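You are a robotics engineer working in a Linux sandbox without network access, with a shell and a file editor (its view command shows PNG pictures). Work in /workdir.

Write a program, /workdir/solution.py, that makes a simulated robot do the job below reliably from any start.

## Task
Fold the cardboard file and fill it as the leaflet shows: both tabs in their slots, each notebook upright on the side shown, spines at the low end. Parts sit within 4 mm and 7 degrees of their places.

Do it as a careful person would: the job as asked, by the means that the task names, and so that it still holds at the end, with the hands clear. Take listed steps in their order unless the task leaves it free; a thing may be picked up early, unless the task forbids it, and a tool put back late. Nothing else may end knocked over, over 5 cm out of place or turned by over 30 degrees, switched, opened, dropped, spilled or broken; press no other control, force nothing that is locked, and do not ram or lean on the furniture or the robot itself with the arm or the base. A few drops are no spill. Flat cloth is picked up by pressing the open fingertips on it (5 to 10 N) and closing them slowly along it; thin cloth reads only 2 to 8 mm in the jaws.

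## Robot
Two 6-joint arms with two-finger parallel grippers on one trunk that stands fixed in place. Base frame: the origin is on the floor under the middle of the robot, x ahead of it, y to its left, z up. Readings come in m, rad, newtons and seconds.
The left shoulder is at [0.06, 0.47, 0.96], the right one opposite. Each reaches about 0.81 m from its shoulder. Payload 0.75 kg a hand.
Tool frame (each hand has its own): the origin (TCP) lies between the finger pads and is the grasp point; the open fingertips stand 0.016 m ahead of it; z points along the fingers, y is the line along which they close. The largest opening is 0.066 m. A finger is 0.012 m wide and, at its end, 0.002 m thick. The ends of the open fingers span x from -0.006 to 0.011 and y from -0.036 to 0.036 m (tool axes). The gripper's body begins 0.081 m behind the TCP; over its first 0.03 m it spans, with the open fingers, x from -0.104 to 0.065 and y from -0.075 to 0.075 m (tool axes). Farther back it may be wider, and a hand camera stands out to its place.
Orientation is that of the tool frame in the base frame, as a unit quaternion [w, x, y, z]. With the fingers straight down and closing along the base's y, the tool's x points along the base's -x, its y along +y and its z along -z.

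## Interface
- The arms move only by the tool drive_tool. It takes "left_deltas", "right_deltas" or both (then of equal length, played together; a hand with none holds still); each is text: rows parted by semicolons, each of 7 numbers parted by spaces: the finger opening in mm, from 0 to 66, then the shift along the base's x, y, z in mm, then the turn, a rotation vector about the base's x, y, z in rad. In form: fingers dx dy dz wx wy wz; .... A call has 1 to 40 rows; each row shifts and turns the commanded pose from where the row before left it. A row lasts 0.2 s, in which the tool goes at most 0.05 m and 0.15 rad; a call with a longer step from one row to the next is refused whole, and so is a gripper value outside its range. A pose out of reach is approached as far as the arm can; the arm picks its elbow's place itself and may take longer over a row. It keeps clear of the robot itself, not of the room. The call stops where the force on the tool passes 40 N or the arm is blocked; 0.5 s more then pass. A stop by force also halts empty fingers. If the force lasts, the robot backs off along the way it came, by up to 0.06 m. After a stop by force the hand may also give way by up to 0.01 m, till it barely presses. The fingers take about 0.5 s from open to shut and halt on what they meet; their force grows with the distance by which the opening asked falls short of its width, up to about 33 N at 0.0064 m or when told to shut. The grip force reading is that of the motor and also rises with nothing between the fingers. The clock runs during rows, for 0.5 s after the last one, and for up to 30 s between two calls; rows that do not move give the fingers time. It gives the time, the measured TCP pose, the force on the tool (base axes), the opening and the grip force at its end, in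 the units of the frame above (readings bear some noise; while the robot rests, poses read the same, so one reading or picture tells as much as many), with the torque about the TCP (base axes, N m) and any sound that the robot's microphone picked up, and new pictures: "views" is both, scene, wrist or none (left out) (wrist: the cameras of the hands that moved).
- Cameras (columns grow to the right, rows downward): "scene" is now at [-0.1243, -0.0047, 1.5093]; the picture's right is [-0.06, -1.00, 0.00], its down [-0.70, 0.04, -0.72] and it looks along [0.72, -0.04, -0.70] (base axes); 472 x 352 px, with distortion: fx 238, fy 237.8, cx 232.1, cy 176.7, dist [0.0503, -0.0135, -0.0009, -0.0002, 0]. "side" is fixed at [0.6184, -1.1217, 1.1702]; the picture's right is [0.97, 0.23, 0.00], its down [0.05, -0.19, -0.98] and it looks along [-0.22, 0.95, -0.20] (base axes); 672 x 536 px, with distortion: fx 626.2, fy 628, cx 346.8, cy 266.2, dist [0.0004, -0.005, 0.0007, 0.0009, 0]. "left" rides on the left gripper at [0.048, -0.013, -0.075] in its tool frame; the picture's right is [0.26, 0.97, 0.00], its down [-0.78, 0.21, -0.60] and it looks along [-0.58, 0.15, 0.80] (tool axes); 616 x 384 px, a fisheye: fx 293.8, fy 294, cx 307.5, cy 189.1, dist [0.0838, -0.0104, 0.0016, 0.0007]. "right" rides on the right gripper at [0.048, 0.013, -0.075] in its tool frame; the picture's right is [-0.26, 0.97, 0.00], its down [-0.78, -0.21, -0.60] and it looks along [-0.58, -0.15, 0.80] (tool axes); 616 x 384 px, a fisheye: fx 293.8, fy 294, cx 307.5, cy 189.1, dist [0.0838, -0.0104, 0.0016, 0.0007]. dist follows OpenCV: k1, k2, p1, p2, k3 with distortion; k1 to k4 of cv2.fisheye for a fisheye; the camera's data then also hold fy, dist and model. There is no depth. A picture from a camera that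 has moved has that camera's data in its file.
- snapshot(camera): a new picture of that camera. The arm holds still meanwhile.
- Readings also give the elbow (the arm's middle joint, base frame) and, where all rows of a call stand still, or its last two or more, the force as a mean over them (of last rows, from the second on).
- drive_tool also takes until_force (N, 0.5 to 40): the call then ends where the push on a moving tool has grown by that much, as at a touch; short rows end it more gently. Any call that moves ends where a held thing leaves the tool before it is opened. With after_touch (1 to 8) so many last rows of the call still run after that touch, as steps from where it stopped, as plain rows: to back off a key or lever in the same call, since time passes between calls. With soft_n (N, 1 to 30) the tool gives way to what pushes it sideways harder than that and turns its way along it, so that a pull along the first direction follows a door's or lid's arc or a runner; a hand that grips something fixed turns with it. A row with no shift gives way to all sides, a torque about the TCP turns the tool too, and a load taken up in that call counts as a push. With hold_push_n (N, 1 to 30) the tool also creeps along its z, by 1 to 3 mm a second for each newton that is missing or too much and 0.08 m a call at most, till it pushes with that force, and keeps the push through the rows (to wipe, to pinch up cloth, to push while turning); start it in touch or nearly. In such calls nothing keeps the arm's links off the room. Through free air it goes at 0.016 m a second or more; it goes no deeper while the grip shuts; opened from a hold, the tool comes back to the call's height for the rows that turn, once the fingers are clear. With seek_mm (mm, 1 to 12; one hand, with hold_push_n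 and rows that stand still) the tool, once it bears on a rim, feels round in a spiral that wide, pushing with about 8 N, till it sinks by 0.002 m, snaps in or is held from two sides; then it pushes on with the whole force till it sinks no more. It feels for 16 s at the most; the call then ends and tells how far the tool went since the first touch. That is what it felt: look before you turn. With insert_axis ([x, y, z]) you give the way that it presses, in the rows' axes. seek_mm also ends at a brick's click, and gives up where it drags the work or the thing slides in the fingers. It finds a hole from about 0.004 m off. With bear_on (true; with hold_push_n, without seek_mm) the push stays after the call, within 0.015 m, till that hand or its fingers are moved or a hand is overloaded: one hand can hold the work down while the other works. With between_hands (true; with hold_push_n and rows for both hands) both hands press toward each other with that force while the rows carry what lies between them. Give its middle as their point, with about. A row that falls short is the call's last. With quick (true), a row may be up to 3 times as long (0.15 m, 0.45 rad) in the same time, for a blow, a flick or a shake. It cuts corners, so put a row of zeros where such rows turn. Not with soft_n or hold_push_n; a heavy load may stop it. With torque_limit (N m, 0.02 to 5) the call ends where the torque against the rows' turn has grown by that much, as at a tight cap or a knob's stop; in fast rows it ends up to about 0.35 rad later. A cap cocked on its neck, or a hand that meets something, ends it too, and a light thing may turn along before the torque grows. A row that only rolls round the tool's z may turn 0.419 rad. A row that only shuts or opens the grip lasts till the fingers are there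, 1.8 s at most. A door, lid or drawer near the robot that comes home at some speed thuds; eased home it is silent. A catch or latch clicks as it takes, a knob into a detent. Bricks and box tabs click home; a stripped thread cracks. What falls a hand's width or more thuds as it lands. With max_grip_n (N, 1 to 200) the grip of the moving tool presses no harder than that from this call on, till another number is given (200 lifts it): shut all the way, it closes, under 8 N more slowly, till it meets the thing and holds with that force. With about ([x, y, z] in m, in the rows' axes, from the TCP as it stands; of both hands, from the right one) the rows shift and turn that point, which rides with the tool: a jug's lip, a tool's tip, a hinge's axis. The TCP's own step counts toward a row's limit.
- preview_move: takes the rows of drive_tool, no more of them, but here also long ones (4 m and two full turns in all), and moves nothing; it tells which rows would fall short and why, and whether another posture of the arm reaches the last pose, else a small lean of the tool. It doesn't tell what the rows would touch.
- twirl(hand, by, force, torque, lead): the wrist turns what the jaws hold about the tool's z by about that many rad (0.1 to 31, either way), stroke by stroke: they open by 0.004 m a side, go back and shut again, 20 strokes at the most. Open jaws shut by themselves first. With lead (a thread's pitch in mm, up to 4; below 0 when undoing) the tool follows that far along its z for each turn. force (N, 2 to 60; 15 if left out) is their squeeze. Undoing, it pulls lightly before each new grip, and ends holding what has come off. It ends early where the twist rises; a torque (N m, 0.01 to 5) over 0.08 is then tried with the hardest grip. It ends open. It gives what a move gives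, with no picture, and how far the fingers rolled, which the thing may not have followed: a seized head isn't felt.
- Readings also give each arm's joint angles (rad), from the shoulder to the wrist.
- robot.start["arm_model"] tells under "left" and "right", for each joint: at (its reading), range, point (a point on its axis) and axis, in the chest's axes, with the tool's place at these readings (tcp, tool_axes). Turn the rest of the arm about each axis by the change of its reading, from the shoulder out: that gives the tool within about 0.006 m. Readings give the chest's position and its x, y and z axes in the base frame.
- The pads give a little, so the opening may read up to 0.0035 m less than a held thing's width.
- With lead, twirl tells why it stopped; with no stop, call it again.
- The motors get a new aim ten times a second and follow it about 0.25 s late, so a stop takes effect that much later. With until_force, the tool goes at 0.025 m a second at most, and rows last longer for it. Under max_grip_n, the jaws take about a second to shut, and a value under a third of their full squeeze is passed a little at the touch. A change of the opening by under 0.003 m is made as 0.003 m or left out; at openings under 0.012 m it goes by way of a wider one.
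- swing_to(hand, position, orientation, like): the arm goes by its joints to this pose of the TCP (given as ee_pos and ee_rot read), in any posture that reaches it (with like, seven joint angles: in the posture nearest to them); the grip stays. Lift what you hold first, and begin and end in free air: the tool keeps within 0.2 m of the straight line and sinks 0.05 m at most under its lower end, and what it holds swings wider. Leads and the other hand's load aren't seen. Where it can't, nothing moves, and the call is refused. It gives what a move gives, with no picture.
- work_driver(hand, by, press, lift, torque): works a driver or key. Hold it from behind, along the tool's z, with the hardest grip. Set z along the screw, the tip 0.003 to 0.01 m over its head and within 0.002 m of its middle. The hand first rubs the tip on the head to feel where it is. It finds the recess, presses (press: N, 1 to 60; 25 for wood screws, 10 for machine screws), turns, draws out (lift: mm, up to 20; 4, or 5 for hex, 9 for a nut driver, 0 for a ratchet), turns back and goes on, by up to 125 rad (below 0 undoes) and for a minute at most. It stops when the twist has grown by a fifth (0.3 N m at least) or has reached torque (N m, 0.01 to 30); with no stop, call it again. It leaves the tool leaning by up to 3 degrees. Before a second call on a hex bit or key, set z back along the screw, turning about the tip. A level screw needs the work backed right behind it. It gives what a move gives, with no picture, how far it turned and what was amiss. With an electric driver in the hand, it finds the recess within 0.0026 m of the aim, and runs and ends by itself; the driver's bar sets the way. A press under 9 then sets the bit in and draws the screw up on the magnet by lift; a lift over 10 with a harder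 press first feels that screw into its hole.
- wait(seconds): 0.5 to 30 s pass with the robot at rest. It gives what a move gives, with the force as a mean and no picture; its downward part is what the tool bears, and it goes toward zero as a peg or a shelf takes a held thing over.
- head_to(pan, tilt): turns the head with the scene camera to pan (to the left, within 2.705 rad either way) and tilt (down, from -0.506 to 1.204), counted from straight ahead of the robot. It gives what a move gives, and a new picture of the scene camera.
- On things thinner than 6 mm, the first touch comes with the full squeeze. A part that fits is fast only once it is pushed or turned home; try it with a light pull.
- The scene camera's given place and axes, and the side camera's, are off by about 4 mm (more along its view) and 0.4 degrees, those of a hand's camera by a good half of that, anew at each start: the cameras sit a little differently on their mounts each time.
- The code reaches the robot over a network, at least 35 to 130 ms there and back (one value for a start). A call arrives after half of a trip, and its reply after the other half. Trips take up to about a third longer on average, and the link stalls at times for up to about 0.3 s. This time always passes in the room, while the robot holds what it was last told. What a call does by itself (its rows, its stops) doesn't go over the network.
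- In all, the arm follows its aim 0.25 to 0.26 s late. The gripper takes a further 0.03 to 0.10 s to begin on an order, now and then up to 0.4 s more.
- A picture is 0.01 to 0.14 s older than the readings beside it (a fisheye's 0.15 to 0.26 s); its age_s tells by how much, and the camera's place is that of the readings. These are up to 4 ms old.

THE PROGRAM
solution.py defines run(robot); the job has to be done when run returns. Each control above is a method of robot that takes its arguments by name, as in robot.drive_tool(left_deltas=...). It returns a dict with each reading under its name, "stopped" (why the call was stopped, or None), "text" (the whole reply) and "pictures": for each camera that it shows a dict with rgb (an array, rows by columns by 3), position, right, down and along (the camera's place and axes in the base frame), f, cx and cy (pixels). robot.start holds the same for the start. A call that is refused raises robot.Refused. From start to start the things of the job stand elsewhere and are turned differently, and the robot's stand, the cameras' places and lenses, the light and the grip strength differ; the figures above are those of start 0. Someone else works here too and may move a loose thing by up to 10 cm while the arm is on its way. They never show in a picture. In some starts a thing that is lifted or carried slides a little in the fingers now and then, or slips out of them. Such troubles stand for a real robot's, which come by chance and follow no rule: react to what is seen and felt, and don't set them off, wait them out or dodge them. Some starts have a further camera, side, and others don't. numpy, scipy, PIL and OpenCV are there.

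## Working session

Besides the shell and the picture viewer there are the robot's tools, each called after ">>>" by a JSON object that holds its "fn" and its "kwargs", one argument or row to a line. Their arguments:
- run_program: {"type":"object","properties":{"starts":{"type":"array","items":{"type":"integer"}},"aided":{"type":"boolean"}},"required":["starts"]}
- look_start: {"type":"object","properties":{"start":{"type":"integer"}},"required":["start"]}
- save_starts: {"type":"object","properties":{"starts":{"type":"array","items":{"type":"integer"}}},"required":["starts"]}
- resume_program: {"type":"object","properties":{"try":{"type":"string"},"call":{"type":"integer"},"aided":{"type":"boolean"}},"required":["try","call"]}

Start 0 reads:
time_s: 0.0
left_ee_pos: [0.3312, 0.1256, 1.0479]
left_ee_rot: [-0.002, 0.001, 1.0, 0.004]
left_ft_force: [0.4, -0.1, -1.0]
left_moment: [-0.02, -0.03, 0.03]
left_opening: 0.066
left_grasp_force: 0.0
left_joint angles: [0.904, 0.283, 0.0, 1.234, -0.002, 1.634, 0.902]
left_elbow: [0.1471, 0.3589, 1.2323]
right_ee_pos: [0.3196, -0.7235, 1.0163]
right_ee_rot: [-0.012, 0.001, 1.0, 0.012]
right_ft_force: [0.7, 0.5, 0.2]
right_moment: [0.0, -0.01, -0.01]
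right_opening: 0.066
right_grasp_force: 0.0
right_joint angles: [-0.773, 0.044, 0.0, 1.663, 0.0, 1.47, -0.773]
right_elbow: [0.112, -0.521, 1.257]
chest position: [0.0002, -0.0, 0.96]
chest axes: [[1.0, 0.0, 0.0], [0.0, 1.0, 0.0], [0.0, 0.0, 1.0]]
head pan, tilt: [-0.058, 0.771]
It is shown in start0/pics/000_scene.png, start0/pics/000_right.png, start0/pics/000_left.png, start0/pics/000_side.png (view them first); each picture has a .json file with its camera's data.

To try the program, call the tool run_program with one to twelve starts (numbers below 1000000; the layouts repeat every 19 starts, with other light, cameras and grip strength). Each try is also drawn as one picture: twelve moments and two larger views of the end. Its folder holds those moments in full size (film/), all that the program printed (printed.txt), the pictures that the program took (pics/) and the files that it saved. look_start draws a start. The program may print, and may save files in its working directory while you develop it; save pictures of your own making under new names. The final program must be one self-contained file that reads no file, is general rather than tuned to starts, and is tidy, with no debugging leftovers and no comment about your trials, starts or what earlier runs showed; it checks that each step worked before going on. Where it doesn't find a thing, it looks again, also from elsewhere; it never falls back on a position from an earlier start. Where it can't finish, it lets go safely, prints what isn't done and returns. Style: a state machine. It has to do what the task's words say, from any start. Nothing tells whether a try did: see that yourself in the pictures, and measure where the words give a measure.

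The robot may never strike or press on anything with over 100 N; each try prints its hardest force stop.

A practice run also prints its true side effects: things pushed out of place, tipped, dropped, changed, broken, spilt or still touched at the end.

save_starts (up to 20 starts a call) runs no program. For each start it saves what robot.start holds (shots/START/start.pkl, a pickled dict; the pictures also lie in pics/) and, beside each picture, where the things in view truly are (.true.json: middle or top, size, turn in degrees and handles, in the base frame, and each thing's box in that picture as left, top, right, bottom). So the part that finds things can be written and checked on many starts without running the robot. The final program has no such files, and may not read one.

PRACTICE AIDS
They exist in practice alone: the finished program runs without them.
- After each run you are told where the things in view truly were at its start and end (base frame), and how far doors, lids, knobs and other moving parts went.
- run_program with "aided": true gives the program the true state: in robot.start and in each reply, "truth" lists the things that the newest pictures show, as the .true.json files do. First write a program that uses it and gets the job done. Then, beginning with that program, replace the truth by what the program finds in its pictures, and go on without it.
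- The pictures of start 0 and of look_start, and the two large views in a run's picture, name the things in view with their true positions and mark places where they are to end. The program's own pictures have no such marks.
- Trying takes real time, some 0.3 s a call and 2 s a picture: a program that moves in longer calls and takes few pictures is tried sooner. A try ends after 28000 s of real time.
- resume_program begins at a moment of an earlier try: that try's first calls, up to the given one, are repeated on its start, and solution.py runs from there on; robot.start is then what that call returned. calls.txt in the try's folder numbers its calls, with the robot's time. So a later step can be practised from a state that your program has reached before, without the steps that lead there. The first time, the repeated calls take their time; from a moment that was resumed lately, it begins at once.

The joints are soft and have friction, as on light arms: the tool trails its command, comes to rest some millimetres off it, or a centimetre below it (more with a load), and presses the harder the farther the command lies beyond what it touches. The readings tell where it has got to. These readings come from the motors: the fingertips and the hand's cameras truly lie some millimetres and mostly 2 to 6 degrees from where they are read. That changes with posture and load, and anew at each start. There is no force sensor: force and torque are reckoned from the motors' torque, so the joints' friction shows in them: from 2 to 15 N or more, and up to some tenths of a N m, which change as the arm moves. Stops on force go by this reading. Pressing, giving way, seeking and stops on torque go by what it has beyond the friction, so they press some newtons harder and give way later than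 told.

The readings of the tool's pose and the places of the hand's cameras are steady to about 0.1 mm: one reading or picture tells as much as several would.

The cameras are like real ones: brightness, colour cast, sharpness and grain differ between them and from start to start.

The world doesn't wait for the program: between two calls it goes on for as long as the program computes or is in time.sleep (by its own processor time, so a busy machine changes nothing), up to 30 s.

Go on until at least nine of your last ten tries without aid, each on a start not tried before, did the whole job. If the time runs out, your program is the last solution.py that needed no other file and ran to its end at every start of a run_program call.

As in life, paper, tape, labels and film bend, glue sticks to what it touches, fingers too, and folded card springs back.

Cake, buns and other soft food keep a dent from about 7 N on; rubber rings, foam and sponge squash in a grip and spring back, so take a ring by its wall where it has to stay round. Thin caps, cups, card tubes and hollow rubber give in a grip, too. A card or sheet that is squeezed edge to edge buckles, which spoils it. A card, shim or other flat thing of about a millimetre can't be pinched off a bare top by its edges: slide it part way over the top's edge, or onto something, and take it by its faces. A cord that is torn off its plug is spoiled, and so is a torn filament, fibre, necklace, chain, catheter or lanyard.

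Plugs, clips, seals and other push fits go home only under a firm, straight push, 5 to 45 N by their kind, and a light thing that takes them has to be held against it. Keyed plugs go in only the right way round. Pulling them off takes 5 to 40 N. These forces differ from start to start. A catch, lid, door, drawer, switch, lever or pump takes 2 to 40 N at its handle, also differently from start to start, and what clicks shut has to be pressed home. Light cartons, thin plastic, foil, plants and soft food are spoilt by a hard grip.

```bash
cd /workdir; ls -laR . | head -60; cat start0/pics/*.json; nproc; free -g; python3 -c "import cv2, scipy, numpy; print(cv2.__version__, scipy.__version__, numpy.__version__)"
```

```text
.:
total 16
drwxr-xr-x  4 agent agent 4096 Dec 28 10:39 .
drwxr-xr-x 22 root  root  4096 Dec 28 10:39 ..
drwxr-xr-x  2 agent agent 4096 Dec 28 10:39 pics
drwxr-xr-x  3 agent agent 4096 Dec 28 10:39 start0

./pics:
total 8
drwxr-xr-x 2 agent agent 4096 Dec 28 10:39 .
drwxr-xr-x 4 agent agent 4096 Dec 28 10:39 ..

./start0:
total 12
drwxr-xr-x 3 agent agent 4096 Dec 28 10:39 .
drwxr-xr-x 4 agent agent 4096 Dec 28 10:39 ..
drwxr-xr-x 2 agent agent 4096 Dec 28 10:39 pics

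./start0/pics:
total 1500
drwxr-xr-x 2 agent agent   4096 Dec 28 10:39 .
drwxr-xr-x 3 agent agent   4096 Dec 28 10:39 ..
-rw-r--r-- 1 agent agent    270 Jan  1  1970 000_left.json
-rw-r--r-- 1 agent agent 325671 Jan  1  1970 000_left.png
-rw-r--r-- 1 agent agent    274 Jan  1  1970 000_right.json
-rw-r--r-- 1 agent agent 330192 Jan  1  1970 000_right.png
-rw-r--r-- 1 agent agent    280 Jan  1  1970 000_scene.json
-rw-r--r-- 1 agent agent 277836 Jan  1  1970 000_scene.png
-rw-r--r-- 1 agent agent    271 Jan  1  1970 000_side.json
-rw-r--r-- 1 agent agent 573196 Jan  1  1970 000_side.png
{"position": [0.2833, 0.112, 1.1221], "right": [-0.257, 0.9663, 0.0091], "down": [0.7774, 0.2012, 0.596], "along": [0.5741, 0.1602, -0.8029], "f": 293.8, "cx": 307.5, "cy": 189.1, "fy": 294.0, "dist": [0.0838, -0.0104, 0.0016, 0.0007], "model": "fisheye", "age_s": 0.23}{"position": [0.2729, -0.7134, 1.0929], "right": [0.255, 0.9667, 0.0182], "down": [0.7897, -0.2192, 0.573], "along": [0.5579, -0.1318, -0.8194], "f": 293.8, "cx": 307.5, "cy": 189.1, "fy": 294.0, "dist": [0.0838, -0.0104, 0.0016, 0.0007], "model": "fisheye", "age_s": 0.238}{"position": [-0.1243, -0.0047, 1.5093], "right": [-0.0568, -0.9984, 0.0], "down": [-0.6958, 0.0396, -0.7171], "along": [0.716, -0.0407, -0.6969], "f": 238.0, "cx": 232.1, "cy": 176.7, "fy": 237.8, "dist": [0.0503, -0.0135, -0.0009, -0.0002, 0], "model": "radial", "age_s": 0.039}{"position": [0.6184, -1.1217, 1.1702], "right": [0.9737, 0.2279, 0.0], "down": [0.0456, -0.1947, -0.9798], "along": [-0.2233, 0.954, -0.2], "f": 626.2, "cx": 346.8, "cy": 266.2, "fy": 628.0, "dist": [0.0004, -0.005, 0.0007, 0.0009, 0], "model": "radial", "age_s": 0.032}2
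               total        used        free      shared  buff/cache   available
Mem:               3           0           3           0           0           3
Swap:              0           0           0
4.12.0 1.16.1 2.3.5
```

View /workdir/start0/pics/000_scene.png

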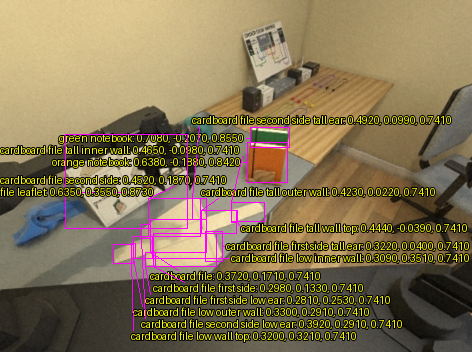

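View /workdir/start0/pics/000_right.png

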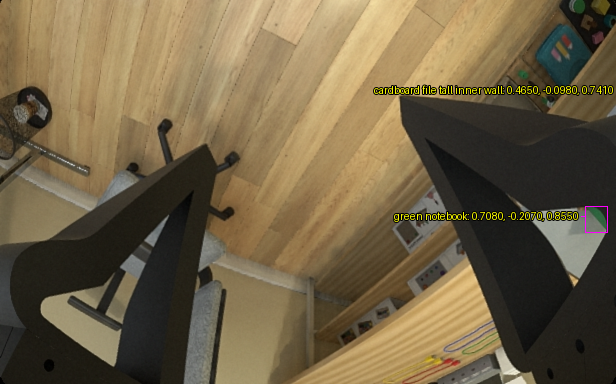

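View /workdir/start0/pics/000_left.png

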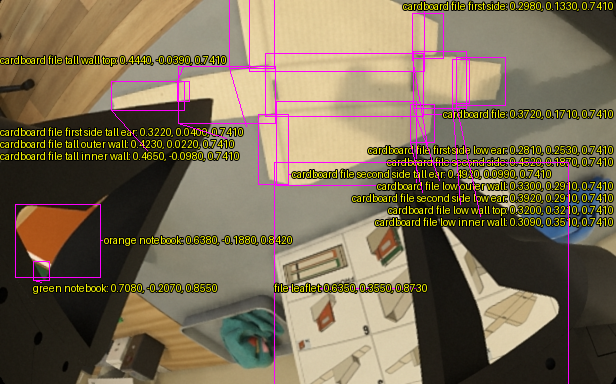

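View /workdir/start0/pics/000_side.png

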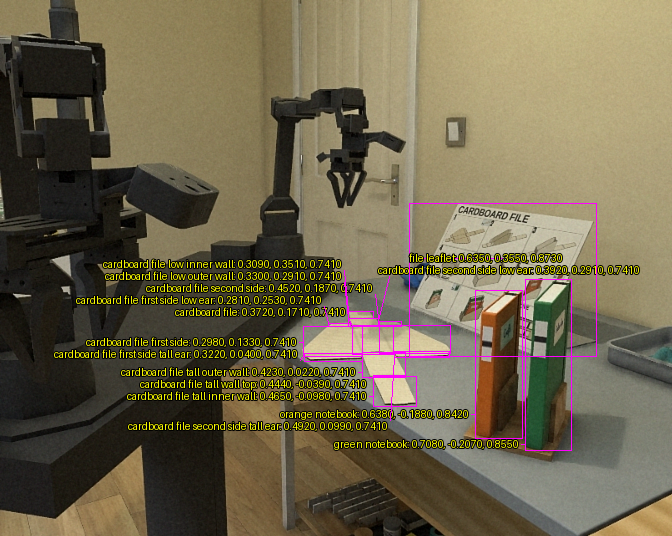

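>>> {"fn": "save_starts", "kwargs": {
  "starts": [0,1,2,3,4,5,6,7,8,9,10,11,12,13,14,15,16,17,18]
}}

```text
shots/0: start.pkl, pics/000_scene.true.json, pics/000_right.true.json, pics/000_left.true.json, pics/000_side.true.json
shots/1: start.pkl, pics/000_scene.true.json, pics/000_right.true.json, pics/000_left.true.json, pics/000_side.true.json
shots/2: start.pkl, pics/000_scene.true.json, pics/000_right.true.json, pics/000_left.true.json, pics/000_side.true.json
shots/3: start.pkl, pics/000_scene.true.json, pics/000_right.true.json, pics/000_left.true.json, pics/000_side.true.json
shots/4: start.pkl, pics/000_scene.true.json, pics/000_right.true.json, pics/000_left.true.json, pics/000_side.true.json
shots/5: start.pkl, pics/000_scene.true.json, pics/000_right.true.json, pics/000_left.true.json, pics/000_side.true.json
shots/6: start.pkl, pics/000_scene.true.json, pics/000_right.true.json, pics/000_left.true.json, pics/000_side.true.json
shots/7: start.pkl, pics/000_scene.true.json, pics/000_right.true.json, pics/000_left.true.json, pics/000_side.true.json
shots/8: start.pkl, pics/000_scene.true.json, pics/000_right.true.json, pics/000_left.true.json, pics/000_side.true.json
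shots/9: start.pkl, pics/000_scene.true.json, pics/000_right.true.json, pics/000_left.true.json, pics/000_side.true.json
shots/10: start.pkl, pics/000_scene.true.json, pics/000_right.true.json, pics/000_left.true.json, pics/000_side.true.json
shots/11: start.pkl, pics/000_scene.true.json, pics/000_right.true.json, pics/000_left.true.json, pics/000_side.true.json
shots/12: start.pkl, pics/000_scene.true.json, pics/000_right.true.json, pics/000_left.true.json, pics/000_side.true.json
shots/13: start.pkl, pics/000_scene.true.json, pics/000_right.true.json, pics/000_left.true.json, pics/000_side.true.json
shots/14: start.pkl, pics/000_scene.true.json, pics/000_right.true.json, pics/000_left.true.json, pics/000_side.true.json
shots/15: start.pkl, pics/000_scene.true.json, pics/000_right.true.json, pics/000_left.true.json, pics/000_side.true.json
shots/16: start.pkl, pics/000_scene.true.json, pics/000_right.true.json, pics/000_left.true.json, pics/000_side.true.json
shots/17: start.pkl, pics/000_scene.true.json, pics/000_right.true.json, pics/000_left.true.json, pics/000_side.true.json
shots/18: start.pkl, pics/000_scene.true.json, pics/000_right.true.json, pics/000_left.true.json, pics/000_side.true.json
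```

```bash
cd /workdir; ls shots/0 shots/0/pics; cat shots/0/pics/000_scene.true.json; echo; python3 -c "
import pickle
d=pickle.load(open('shots/0/start.pkl','rb'))
for k,v in d.items():
    if k=='pictures':
        for c,p in v.items(): print(c,{a:(b if a!='rgb' else b.shape) for a,b in p.items()})
    else: print(k,':',v)
"
```

```text
shots/0:
pics
start.pkl

shots/0/pics:
000_left.json
000_left.png
000_left.true.json
000_right.json
000_right.png
000_right.true.json
000_scene.json
000_scene.png
000_scene.true.json
000_side.json
000_side.png
000_side.true.json
{"time_s": 0.0, "things": [{"name": "cardboard file", "centre": [0.372, 0.171, 0.741], "size": [0.194, 0.063, 0.003], "yaw": -71.0, "tilt": 0, "foot_top_z": [0.74, 0.743], "box": [150, 219, 206, 252]}, {"name": "orange notebook", "centre": [0.638, -0.188, 0.842], "size": [0.15, 0.022, 0.185], "yaw": 75.0, "tilt": 0, "foot_top_z": [0.75, 0.935], "box": [247, 142, 287, 182]}, {"name": "green notebook", "centre": [0.708, -0.207, 0.855], "size": [0.155, 0.024, 0.21], "yaw": 75.0, "tilt": 0, "foot_top_z": [0.75, 0.96], "box": [250, 127, 289, 147]}, {"name": "cardboard file first side", "centre": [0.298, 0.133, 0.741], "moves": "turns", "axis": [-0.33, 0.95, 0.0], "pivot": [0.342, 0.161, 0.741], "now": -0.0, "shut_open": [90.0, 0.0], "box": [153, 233, 216, 266]}, {"name": "cardboard file first side tall ear", "centre": [0.322, 0.04, 0.741], "handles": [[0.325, 0.035, 0.741]], "moves": "turns", "axis": [-0.95, -0.33, 0.0], "pivot": [0.315, 0.052, 0.741], "now": 0.0, "shut_open": [90.0, 0.0], "box": [205, 231, 222, 261]}, {"name": "cardboard file tall outer wall", "centre": [0.423, 0.022, 0.741], "moves": "turns", "axis": [-0.95, -0.33, 0.0], "pivot": [0.403, 0.079, 0.741], "now": 0.0, "shut_open": [90.0, 0.0], "box":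 [201, 210, 236, 233]}, {"name": "cardboard file first side low ear", "centre": [0.281, 0.253, 0.741], "handles": [[0.28, 0.26, 0.741]], "moves": "turns", "axis": [0.95, 0.33, 0.0], "pivot": [0.283, 0.24, 0.741], "now": 0.0, "shut_open": [90.0, 0.0], "box": [145, 252, 155, 266]}, {"name": "cardboard file second side", "centre": [0.452, 0.187, 0.741], "moves": "turns", "axis": [0.33, -0.95, 0.0], "pivot": [0.401, 0.181, 0.741], "now": -0.0, "shut_open": [90.0, 0.0], "box": [148, 198, 200, 236]}, {"name": "cardboard file second side tall ear", "centre": [0.492, 0.099, 0.741], "handles": [[0.493, 0.093, 0.741]], "moves": "turns", "axis": [-0.95, -0.33, 0.0], "pivot": [0.49, 0.113, 0.741], "now": 0.0, "shut_open": [90.0, 0.0], "box": [192, 198, 206, 219]}, {"name": "cardboard file low outer wall", "centre": [0.33, 0.291, 0.741], "moves": "turns", "axis": [0.95, 0.33, 0.0], "pivot": [0.34, 0.263, 0.741], "now": 0.0, "shut_open": [90.0, 0.0], "box": [133, 236, 152, 258]}, {"name": "cardboard file second side low ear", "centre": [0.392, 0.291, 0.741], "handles": [[0.389, 0.297, 0.741]], "moves": "turns", "axis": [0.95, 0.33, 0.0], "pivot": [0.399, 0.28, 0.741], "now": 0.0, "shut_open": [90.0, 0.0], "box": [141, 224, 150, 238]}, {"name": "cardboard file tall wall top", "centre": [0.444, -0.039, 0.741], "moves": "turns", "axis": [-0.95, -0.33, 0.0], "pivot": [0.443, -0.035, 0.741], "now": -0.0, "shut_open": [90.0, 0.0], "box": [231, 210, 237, 222]}, {"name": "cardboard file low wall top", "centre": [0.32, 0.321, 0.741], "moves": "turns", "axis": [0.95, 0.33, 0.0], "pivot": [0.321, 0.318, 0.741], "now": -0.0, "shut_open": [90.0, 0.0], "box": [131, 243, 135, 258]}, {"name": "cardboard file low inner wall", "centre": [0.309, 0.351, 0.741], "handles": [[0.302, 0.371, 0.741]], "moves":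 "turns", "axis": [0.95, 0.33, 0.0], "pivot": [0.319, 0.324, 0.741], "now": -0.0, "shut_open": [90.0, 0.0], "box": [113, 244, 133, 263]}, {"name": "cardboard file tall inner wall", "centre": [0.465, -0.098, 0.741], "handles": [[0.482, -0.148, 0.741]], "moves": "turns", "axis": [-0.95, -0.33, 0.0], "pivot": [0.445, -0.042, 0.741], "now": -0.0, "shut_open": [90.0, 0.0], "box": [231, 202, 264, 221]}, {"name": "file leaflet", "centre": [0.635, 0.355, 0.873], "size": [0.42, 0.193, 0.265], "yaw": -46.0, "tilt": 0, "foot_top_z": [0.74, 1.005], "box": [65, 134, 187, 228]}]}
stopped : None
text : time_s: 0.0
left_ee_pos: [0.3312, 0.1256, 1.0479]
left_ee_rot: [-0.002, 0.001, 1.0, 0.004]
left_ft_force: [0.4, -0.1, -1.0]
left_moment: [-0.02, -0.03, 0.03]
left_opening: 0.066
left_grasp_force: 0.0
left_joint angles: [0.904, 0.283, 0.0, 1.234, -0.002, 1.634, 0.902]
left_elbow: [0.1471, 0.3589, 1.2323]
right_ee_pos: [0.3196, -0.7235, 1.0163]
right_ee_rot: [-0.012, 0.001, 1.0, 0.012]
right_ft_force: [0.7, 0.5, 0.2]
right_moment: [0.0, -0.01, -0.01]
right_opening: 0.066
right_grasp_force: 0.0
right_joint angles: [-0.773, 0.044, 0.0, 1.663, 0.0, 1.47, -0.773]
right_elbow: [0.112, -0.521, 1.257]
chest position: [0.0002, -0.0, 0.96]
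chest axes: [[1.0, 0.0, 0.0], [0.0, 1.0, 0.0], [0.0, 0.0, 1.0]]
head pan, tilt: [-0.058, 0.771]
time_s : 0.0
left_ee_pos : [0.3312, 0.1256, 1.0479]
left_ee_rot : [-0.002, 0.001, 1.0, 0.004]
left_ft_force : [0.4, -0.1, -1.0]
left_moment : [-0.02, -0.03, 0.03]
left_opening : 0.066
left_grasp_force : 0.0
left_joint angles : [0.904, 0.283, 0.0, 1.234, -0.002, 1.634, 0.902]
left_elbow : [0.1471, 0.3589, 1.2323]
right_ee_pos : [0.3196, -0.7235, 1.0163]
right_ee_rot : [-0.012, 0.001, 1.0, 0.012]
right_ft_force : [0.7, 0.5, 0.2]
right_moment : [0.0, -0.01, -0.01]
right_opening : 0.066
right_grasp_force : 0.0
right_joint angles : [-0.773, 0.044, 0.0, 1.663, 0.0, 1.47, -0.773]
right_elbow : [0.112, -0.521, 1.257]
chest position : [0.0002, -0.0, 0.96]
chest axes : [[1.0, 0.0, 0.0], [0.0, 1.0, 0.0], [0.0, 0.0, 1.0]]
head pan, tilt : [-0.058, 0.771]
scene {'position': array([-0.1243, -0.0047,  1.5093]), 'right': array([-0.0568, -0.9984,  0.    ]), 'down': array([-0.6958,  0.0396, -0.7171]), 'along': array([ 0.716 , -0.0407, -0.6969]), 'f': 238.0, 'cx': 232.1, 'cy': 176.7, 'fy': 237.8, 'dist': array([ 0.0503, -0.0135, -0.0009, -0.0002,  0.    ]), 'model': 'radial', 'age_s': 0.039, 'rgb': (352, 472, 3)}
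right {'position': array([ 0.2729, -0.7134,  1.0929]), 'right': array([0.255 , 0.9667, 0.0182]), 'down': array([ 0.7897, -0.2192,  0.573 ]), 'along': array([ 0.5579, -0.1318, -0.8194]), 'f': 293.8, 'cx': 307.5, 'cy': 189.1, 'fy': 294.0, 'dist': array([ 0.0838, -0.0104,  0.0016,  0.0007]), 'model': 'fisheye', 'age_s': 0.238, 'rgb': (384, 616, 3)}
left {'position': array([0.2833, 0.112 , 1.1221]), 'right': array([-0.257 ,  0.9663,  0.0091]), 'down': array([0.7774, 0.2012, 0.596 ]), 'along': array([ 0.5741,  0.1602, -0.8029]), 'f': 293.8, 'cx': 307.5, 'cy': 189.1, 'fy': 294.0, 'dist': array([ 0.0838, -0.0104,  0.0016,  0.0007]), 'model': 'fisheye', 'age_s': 0.23, 'rgb': (384, 616, 3)}
side {'position': array([ 0.6184, -1.1217,  1.1702]), 'right': array([0.9737, 0.2279, 0.    ]), 'down': array([ 0.0456, -0.1947, -0.9798]), 'along': array([-0.2233,  0.954 , -0.2   ]), 'f': 626.2, 'cx': 346.8, 'cy': 266.2, 'fy': 628.0, 'dist': array([ 0.0004, -0.005 ,  0.0007,  0.0009,  0.    ]), 'model': 'radial', 'age_s': 0.032, 'rgb': (536, 672, 3)}
arm_model : {'left': {'at': [0.90391, 0.28205, 0.0, 1.23482, -0.00122, 1.63433, 0.90181], 'range': [[-3.05433, 3.05433], [-1.81514, 1.22173], [0.0, 0.0], [0.03491, 3.10669], [-3.05433, 3.05433], [-1.8326, 2.19911], [-3.05433, 3.05433]], 'point': [[0.06, 0.47, -0.048], [0.06, 0.47, 0.0], [0.06, 0.47, 0.0], [0.147, 0.3594, 0.2716], [0.2705, 0.2025, 0.2824], [0.3323, 0.1241, 0.2877], [0.3318, 0.1249, 0.183]], 'axis': [[0.0, 0.0, -1.0], [0.7858, 0.6185, 0.0], [0.0, 0.0, 0.0], [0.7858, 0.6185, 0.0], [-0.6176, 0.7846, -0.0539], [0.7857, 0.6186, 0.0012], [0.005, -0.0083, 1.0]], 'slides': [False, False, False, False, False, False, False], 'tcp': [0.3314, 0.1257, 0.088], 'tool_axes': [[-1.0, 0.0012, 0.0042], [0.0012, 1.0, 0.0083], [-0.0042, 0.0083, -1.0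]]}, 'right': {'at': [-0.77336, 0.04433, 0.0, 1.66382, 0.00017, 1.46904, -0.77283], 'range': [[-3.05433, 3.05433], [-1.81514, 1.22173], [0.0, 0.0], [0.03491, 3.10669], [-3.05433, 3.05433], [-1.8326, 2.19911], [-3.05433, 3.05433]], 'point': [[0.06, -0.47, -0.0481], [0.06, -0.47, 0.0], [0.06, -0.47, 0.0], [0.1121, -0.5209, 0.2971], [0.2538, -0.6593, 0.2697], [0.3247, -0.7285, 0.256], [0.3221, -0.7258, 0.1513]], 'axis': [[0.0, 0.0, 1.0], [0.6986, 0.7155, 0.0], [0.0, 0.0, 0.0], [0.6986, 0.7155, 0.0], [0.7088, -0.692, -0.137], [0.6986, 0.7155, 0.0001], [-0.0254, 0.0249, -0.9994]], 'slides': [False, False, False, False, False, False, False], 'tcp': [0.3197, -0.7235, 0.0564], 'tool_axes': [[-0.9997, 0.001, 0.0247], [0.0016, 0.9997, 0.0249], [-0.0246, 0.0249, -0.9994]]}}
```

```bash
cd /workdir; mkdir -p dev; python3 -c "
import pickle,json,glob
import numpy as np
from PIL import Image
for s in range(19):
    d=pickle.load(open(f'shots/{s}/start.pkl','rb'))
    th={}
    for f in glob.glob(f'shots/{s}/pics/*.true.json'):
        for t in json.load(open(f))['things']: th[t['name']]=t
    print(s, list(d['pictures']), d['left_ee_pos'], d['right_ee_pos'], d['head pan, tilt'], d['chest position'])
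    for n,t in th.items():
        if 'size' in t: print('   ',n,t['centre'],t['size'],t['yaw'],t['foot_top_z'])
ims=[pickle.load(open(f'shots/{s}/start.pkl','rb'))['pictures']['scene']['rgb'] for s in range(19)]
print([i.shape for i in ims])
"
```

```text
0 ['scene', 'right', 'left', 'side'] [0.3312, 0.1256, 1.0479] [0.3196, -0.7235, 1.0163] [-0.058, 0.771] [0.0002, -0.0, 0.96]
    cardboard file [0.372, 0.171, 0.741] [0.194, 0.063, 0.003] -71.0 [0.74, 0.743]
    orange notebook [0.638, -0.188, 0.842] [0.15, 0.022, 0.185] 75.0 [0.75, 0.935]
    green notebook [0.708, -0.207, 0.855] [0.155, 0.024, 0.21] 75.0 [0.75, 0.96]
    file leaflet [0.635, 0.355, 0.873] [0.42, 0.193, 0.265] -46.0 [0.74, 1.005]
1 ['scene', 'right', 'left', 'side'] [0.3195, 0.1528, 1.0329] [0.3102, -0.1713, 1.1075] [0.201, 0.853] [-0.0001, 0.0001, 0.96]
    cardboard file [0.35, 0.13, 0.741] [0.194, 0.063, 0.003] -70.0 [0.74, 0.743]
    orange notebook [0.678, -0.124, 0.842] [0.15, 0.022, 0.185] 15.0 [0.75, 0.935]
    green notebook [0.696, -0.194, 0.855] [0.155, 0.024, 0.21] 15.0 [0.75, 0.96]
    file leaflet [0.626, 0.277, 0.873] [0.42, 0.193, 0.265] -44.0 [0.74, 1.005]
2 ['scene', 'right', 'left', 'side'] [0.3362, 0.249, 1.0486] [0.3666, -0.6645, 1.0083] [0.262, 1.026] [-0.0001, -0.0001, 0.96]
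    cardboard file [0.435, 0.309, 0.741] [0.194, 0.063, 0.003] -102.0 [0.74, 0.743]
    orange notebook [0.467, -0.107, 0.842] [0.15, 0.022, 0.185] 20.0 [0.75, 0.935]
    green notebook [0.492, -0.174, 0.855] [0.155, 0.024, 0.21] 20.0 [0.75, 0.96]
    blue plug [0.482, -0.579, 0.746] [0.018, 0.012, 0.047] 0.0 [0.74, 0.752]
    green plug [0.632, -0.585, 0.746] [0.012, 0.012, 0.052] 0.0 [0.74, 0.752]
3 ['scene', 'right', 'left', 'side'] [0.4193, 0.3413, 1.0623] [0.349, -0.0572, 0.9888] [0.286, 0.932] [0.0, 0.0001, 0.9599]
    cardboard file [0.37, 0.34, 0.741] [0.194, 0.063, 0.003] -88.0 [0.74, 0.743]
    orange notebook [0.361, -0.11, 0.842] [0.15, 0.022, 0.185] 34.0 [0.75, 0.935]
    green notebook [0.401, -0.169, 0.855] [0.155, 0.024, 0.21] 34.0 [0.75, 0.96]
    notebook rack [0.381, -0.14, 0.775] [0.124, 0.164, 0.07] -56.0 [0.74, 0.81]
    file leaflet [0.64, 0.282, 0.873] [0.42, 0.193, 0.265] -72.0 [0.74, 1.005]
4 ['scene', 'right', 'left', 'side'] [0.3352, 0.2509, 1.0607] [0.3519, -0.0372, 0.9892] [-0.054, 0.826] [-0.0, -0.0001, 0.9601]
    cardboard file [0.415, 0.301, 0.741] [0.194, 0.063, 0.003] -108.0 [0.74, 0.743]
    orange notebook [0.38, -0.111, 0.842] [0.15, 0.022, 0.185] -25.0 [0.75, 0.935]
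    green notebook [0.349, -0.176, 0.855] [0.155, 0.024, 0.21] -25.0 [0.75, 0.96]
    notebook rack [0.364, -0.143, 0.775] [0.124, 0.164, 0.07] -115.0 [0.74, 0.81]
5 ['scene', 'right', 'left', 'side'] [0.3485, 0.0609, 0.989] [0.3943, -0.2822, 1.0388] [-0.325, 0.967] [0.0001, -0.0001, 0.96]
    cardboard file [0.419, 0.108, 0.741] [0.194, 0.063, 0.003] -96.0 [0.74, 0.743]
    orange notebook [0.377, -0.295, 0.842] [0.15, 0.022, 0.185] -5.0 [0.75, 0.935]
    green notebook [0.371, -0.367, 0.855] [0.155, 0.024, 0.21] -5.0 [0.75, 0.96]
    notebook rack [0.374, -0.331, 0.775] [0.124, 0.164, 0.07] -95.0 [0.74, 0.81]
6 ['scene', 'right', 'left', 'side'] [0.4317, 0.3758, 1.0761] [0.2896, -0.0077, 1.0501] [0.159, 0.906] [-0.0001, 0.0003, 0.9601]
    cardboard file [0.438, 0.364, 0.741] [0.194, 0.063, 0.003] -109.0 [0.74, 0.743]
    orange notebook [0.391, -0.088, 0.842] [0.15, 0.022, 0.185] -34.0 [0.75, 0.935]
    green notebook [0.35, -0.148, 0.855] [0.155, 0.024, 0.21] -34.0 [0.75, 0.96]
    notebook rack [0.37, -0.118, 0.775] [0.124, 0.164, 0.07] -124.0 [0.74, 0.81]
7 ['scene', 'right', 'left', 'side'] [0.297, 0.1939, 1.1044] [0.3493, -0.0568, 0.9897] [0.323, 0.881] [0.0, 0.0001, 0.96]
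    cardboard file [0.38, 0.31, 0.741] [0.194, 0.063, 0.003] -78.0 [0.74, 0.743]
    orange notebook [0.413, -0.097, 0.842] [0.15, 0.022, 0.185] -30.0 [0.75, 0.935]
    green notebook [0.377, -0.159, 0.855] [0.155, 0.024, 0.21] -30.0 [0.75, 0.96]
    notebook rack [0.395, -0.128, 0.775] [0.124, 0.164, 0.07] -120.0 [0.74, 0.81]
    file leaflet [0.647, 0.248, 0.873] [0.42, 0.193, 0.265] -85.0 [0.74, 1.005]
8 ['scene', 'right', 'left', 'side'] [0.3276, 0.136, 1.0434] [0.3346, -0.7104, 1.0565] [0.22, 0.935] [0.0001, -0.0, 0.9599]
    cardboard file [0.306, 0.155, 0.741] [0.194, 0.063, 0.003] -50.0 [0.74, 0.743]
    orange notebook [0.618, -0.105, 0.842] [0.15, 0.022, 0.185] 55.0 [0.75, 0.935]
    green notebook [0.676, -0.147, 0.855] [0.155, 0.024, 0.21] 55.0 [0.75, 0.96]
    file leaflet [0.599, 0.359, 0.873] [0.42, 0.193, 0.265] -54.0 [0.74, 1.005]
9 ['scene', 'right', 'left', 'side'] [0.3748, 0.2472, 1.0453] [0.3657, -0.6651, 0.9987] [0.351, 0.78] [-0.0001, 0.0, 0.9599]
    cardboard file [0.349, 0.27, 0.741] [0.194, 0.063, 0.003] -73.0 [0.74, 0.743]
    orange notebook [0.61, -0.061, 0.842] [0.15, 0.022, 0.185] 23.0 [0.75, 0.935]
    green notebook [0.638, -0.128, 0.855] [0.155, 0.024, 0.21] 23.0 [0.75, 0.96]
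    file leaflet [0.636, 0.4, 0.873] [0.42, 0.193, 0.265] -46.0 [0.74, 1.005]
10 ['scene', 'right', 'left', 'side'] [0.3482, 0.2316, 1.0623] [0.3504, -0.6861, 0.9842] [-0.042, 0.993] [0.0, 0.0002, 0.96]
    cardboard file [0.516, 0.28, 0.741] [0.194, 0.063, 0.003] -122.0 [0.74, 0.743]
    orange notebook [0.425, -0.144, 0.842] [0.15, 0.022, 0.185] 24.0 [0.75, 0.935]
    green notebook [0.454, -0.209, 0.855] [0.155, 0.024, 0.21] 24.0 [0.75, 0.96]
    blue plug [0.582, -0.579, 0.746] [0.018, 0.012, 0.047] 0.0 [0.74, 0.752]
    green plug [0.68, -0.577, 0.746] [0.012, 0.012, 0.052] 0.0 [0.74, 0.752]
11 ['scene', 'right', 'left', 'side'] [0.3823, 0.2988, 1.0508] [0.3777, -0.6466, 1.0361] [0.297, 1.004] [-0.0003, 0.0, 0.9598]
    cardboard file [0.373, 0.308, 0.741] [0.194, 0.063, 0.003] -109.0 [0.74, 0.743]
    orange notebook [0.428, -0.084, 0.842] [0.15, 0.022, 0.185] -30.0 [0.75, 0.935]
    green notebook [0.393, -0.146, 0.855] [0.155, 0.024, 0.21] -30.0 [0.75, 0.96]
    blue plug [0.432, -0.529, 0.746] [0.018, 0.012, 0.047] 0.0 [0.74, 0.752]
    green plug [0.582, -0.535, 0.746] [0.012, 0.012, 0.052] 0.0 [0.74, 0.752]
    file leaflet [0.662, 0.267, 0.873] [0.42, 0.193, 0.265] -81.0 [0.74, 1.005]
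12 ['scene', 'right', 'left', 'side'] [0.3122, 0.1675, 1.0702] [0.273, -0.0981, 1.0718] [-0.045, 0.939] [0.0001, 0.0001, 0.9601]
    cardboard file [0.368, 0.283, 0.741] [0.194, 0.063, 0.003] -107.0 [0.74, 0.743]
    orange notebook [0.339, -0.138, 0.842] [0.15, 0.022, 0.185] 1.0 [0.75, 0.935]
    green notebook [0.34, -0.21, 0.855] [0.155, 0.024, 0.21] 1.0 [0.75, 0.96]
    notebook rack [0.339, -0.174, 0.775] [0.124, 0.164, 0.07] -89.0 [0.74, 0.81]
13 ['scene', 'right', 'left', 'side'] [0.3317, 0.1253, 0.9906] [0.3731, -0.1892, 1.0155] [-0.045, 0.78] [0.0, 0.0001, 0.96]
    cardboard file [0.403, 0.194, 0.741] [0.194, 0.063, 0.003] -73.0 [0.74, 0.743]
    orange notebook [0.687, -0.124, 0.842] [0.15, 0.022, 0.185] 24.0 [0.75, 0.935]
    green notebook [0.716, -0.19, 0.855] [0.155, 0.024, 0.21] 24.0 [0.75, 0.96]
    notebook rack [0.701, -0.157, 0.775] [0.124, 0.164, 0.07] -66.0 [0.74, 0.81]
14 ['scene', 'right', 'left', 'side'] [0.3796, 0.174, 0.991] [0.3492, -0.6896, 1.0219] [0.045, 0.815] [0.0001, 0.0003, 0.9599]
    cardboard file [0.361, 0.247, 0.741] [0.194, 0.063, 0.003] -67.0 [0.74, 0.743]
    orange notebook [0.625, -0.119, 0.842] [0.15, 0.022, 0.185] 39.0 [0.75, 0.935]
    green notebook [0.67, -0.175, 0.855] [0.155, 0.024, 0.21] 39.0 [0.75, 0.96]
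    file leaflet [0.645, 0.373, 0.873] [0.42, 0.193, 0.265] -36.0 [0.74, 1.005]
15 ['scene', 'right', 'left', 'side'] [0.4023, 0.4101, 1.0578] [0.3892, -0.626, 1.0363] [0.335, 1.023] [-0.0, 0.0, 0.9599]
    cardboard file [0.36, 0.37, 0.741] [0.194, 0.063, 0.003] -85.0 [0.74, 0.743]
    orange notebook [0.398, -0.095, 0.842] [0.15, 0.022, 0.185] 6.0 [0.75, 0.935]
    green notebook [0.405, -0.166, 0.855] [0.155, 0.024, 0.21] 6.0 [0.75, 0.96]
    blue plug [0.432, -0.529, 0.746] [0.018, 0.012, 0.047] 0.0 [0.74, 0.752]
    green plug [0.582, -0.535, 0.746] [0.012, 0.012, 0.052] 0.0 [0.74, 0.752]
    file leaflet [0.653, 0.28, 0.873] [0.42, 0.193, 0.265] -97.0 [0.74, 1.005]
16 ['scene', 'right', 'left', 'side'] [0.3256, 0.2627, 1.0591] [0.3718, -0.659, 1.0573] [0.335, 0.92] [0.0, -0.0001, 0.9599]
    cardboard file [0.359, 0.267, 0.741] [0.194, 0.063, 0.003] -39.0 [0.74, 0.743]
    orange notebook [0.581, -0.05, 0.842] [0.15, 0.022, 0.185] 62.0 [0.75, 0.935]
    green notebook [0.645, -0.084, 0.855] [0.155, 0.024, 0.21] 62.0 [0.75, 0.96]
    file leaflet [0.601, 0.394, 0.873] [0.42, 0.193, 0.265] -40.0 [0.74, 1.005]
17 ['scene', 'right', 'left', 'side'] [0.3402, 0.2441, 1.0756] [0.3743, -0.6523, 1.027] [0.152, 0.841] [0.0001, 0.0, 0.9599]
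    cardboard file [0.476, 0.315, 0.741] [0.194, 0.063, 0.003] -85.0 [0.74, 0.743]
    orange notebook [0.462, -0.075, 0.842] [0.15, 0.022, 0.185] -27.0 [0.75, 0.935]
    green notebook [0.429, -0.139, 0.855] [0.155, 0.024, 0.21] -27.0 [0.75, 0.96]
    blue plug [0.532, -0.529, 0.746] [0.018, 0.012, 0.047] 0.0 [0.74, 0.752]
    green plug [0.63, -0.527, 0.746] [0.012, 0.012, 0.052] 0.0 [0.74, 0.752]
18 ['scene', 'right', 'left', 'side'] [0.315, 0.1621, 1.0503] [0.3404, -0.0957, 0.9904] [0.194, 0.991] [-0.0001, 0.0001, 0.9599]
    cardboard file [0.414, 0.311, 0.741] [0.194, 0.063, 0.003] -118.0 [0.74, 0.743]
    orange notebook [0.367, -0.151, 0.842] [0.15, 0.022, 0.185] 11.0 [0.75, 0.935]
    green notebook [0.381, -0.221, 0.855] [0.155, 0.024, 0.21] 11.0 [0.75, 0.96]
    notebook rack [0.374, -0.186, 0.775] [0.124, 0.164, 0.07] -79.0 [0.74, 0.81]
    file leaflet [0.681, 0.222, 0.873] [0.42, 0.193, 0.265] -83.0 [0.74, 1.005]
[(352, 472, 3), (352, 472, 3), (352, 472, 3), (352, 472, 3), (352, 472, 3), (352, 472, 3), (352, 472, 3), (352, 472, 3), (352, 472, 3), (352, 472, 3), (352, 472, 3), (352, 472, 3), (352, 472, 3), (352, 472, 3), (352, 472, 3), (352, 472, 3), (352, 472, 3), (352, 472, 3), (352, 472, 3)]
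```

```bash
cd /workdir; python3 -c "
import pickle,json,glob
import numpy as np
from PIL import Image
D=[pickle.load(open(f'shots/{s}/start.pkl','rb')) for s in range(19)]
for cam in ['scene','side','left']:
  for k,rng in enumerate([range(0,9),range(9,18)]):
    ims=[D[s]['pictures'][cam]['rgb'] for s in rng]
    rows=[np.hstack(ims[i*3:i*3+3]) for i in range(3)]
    Image.fromarray(np.vstack(rows)).save(f'dev/m_{cam}{k}.png')
"
```

```text
(no output)
```

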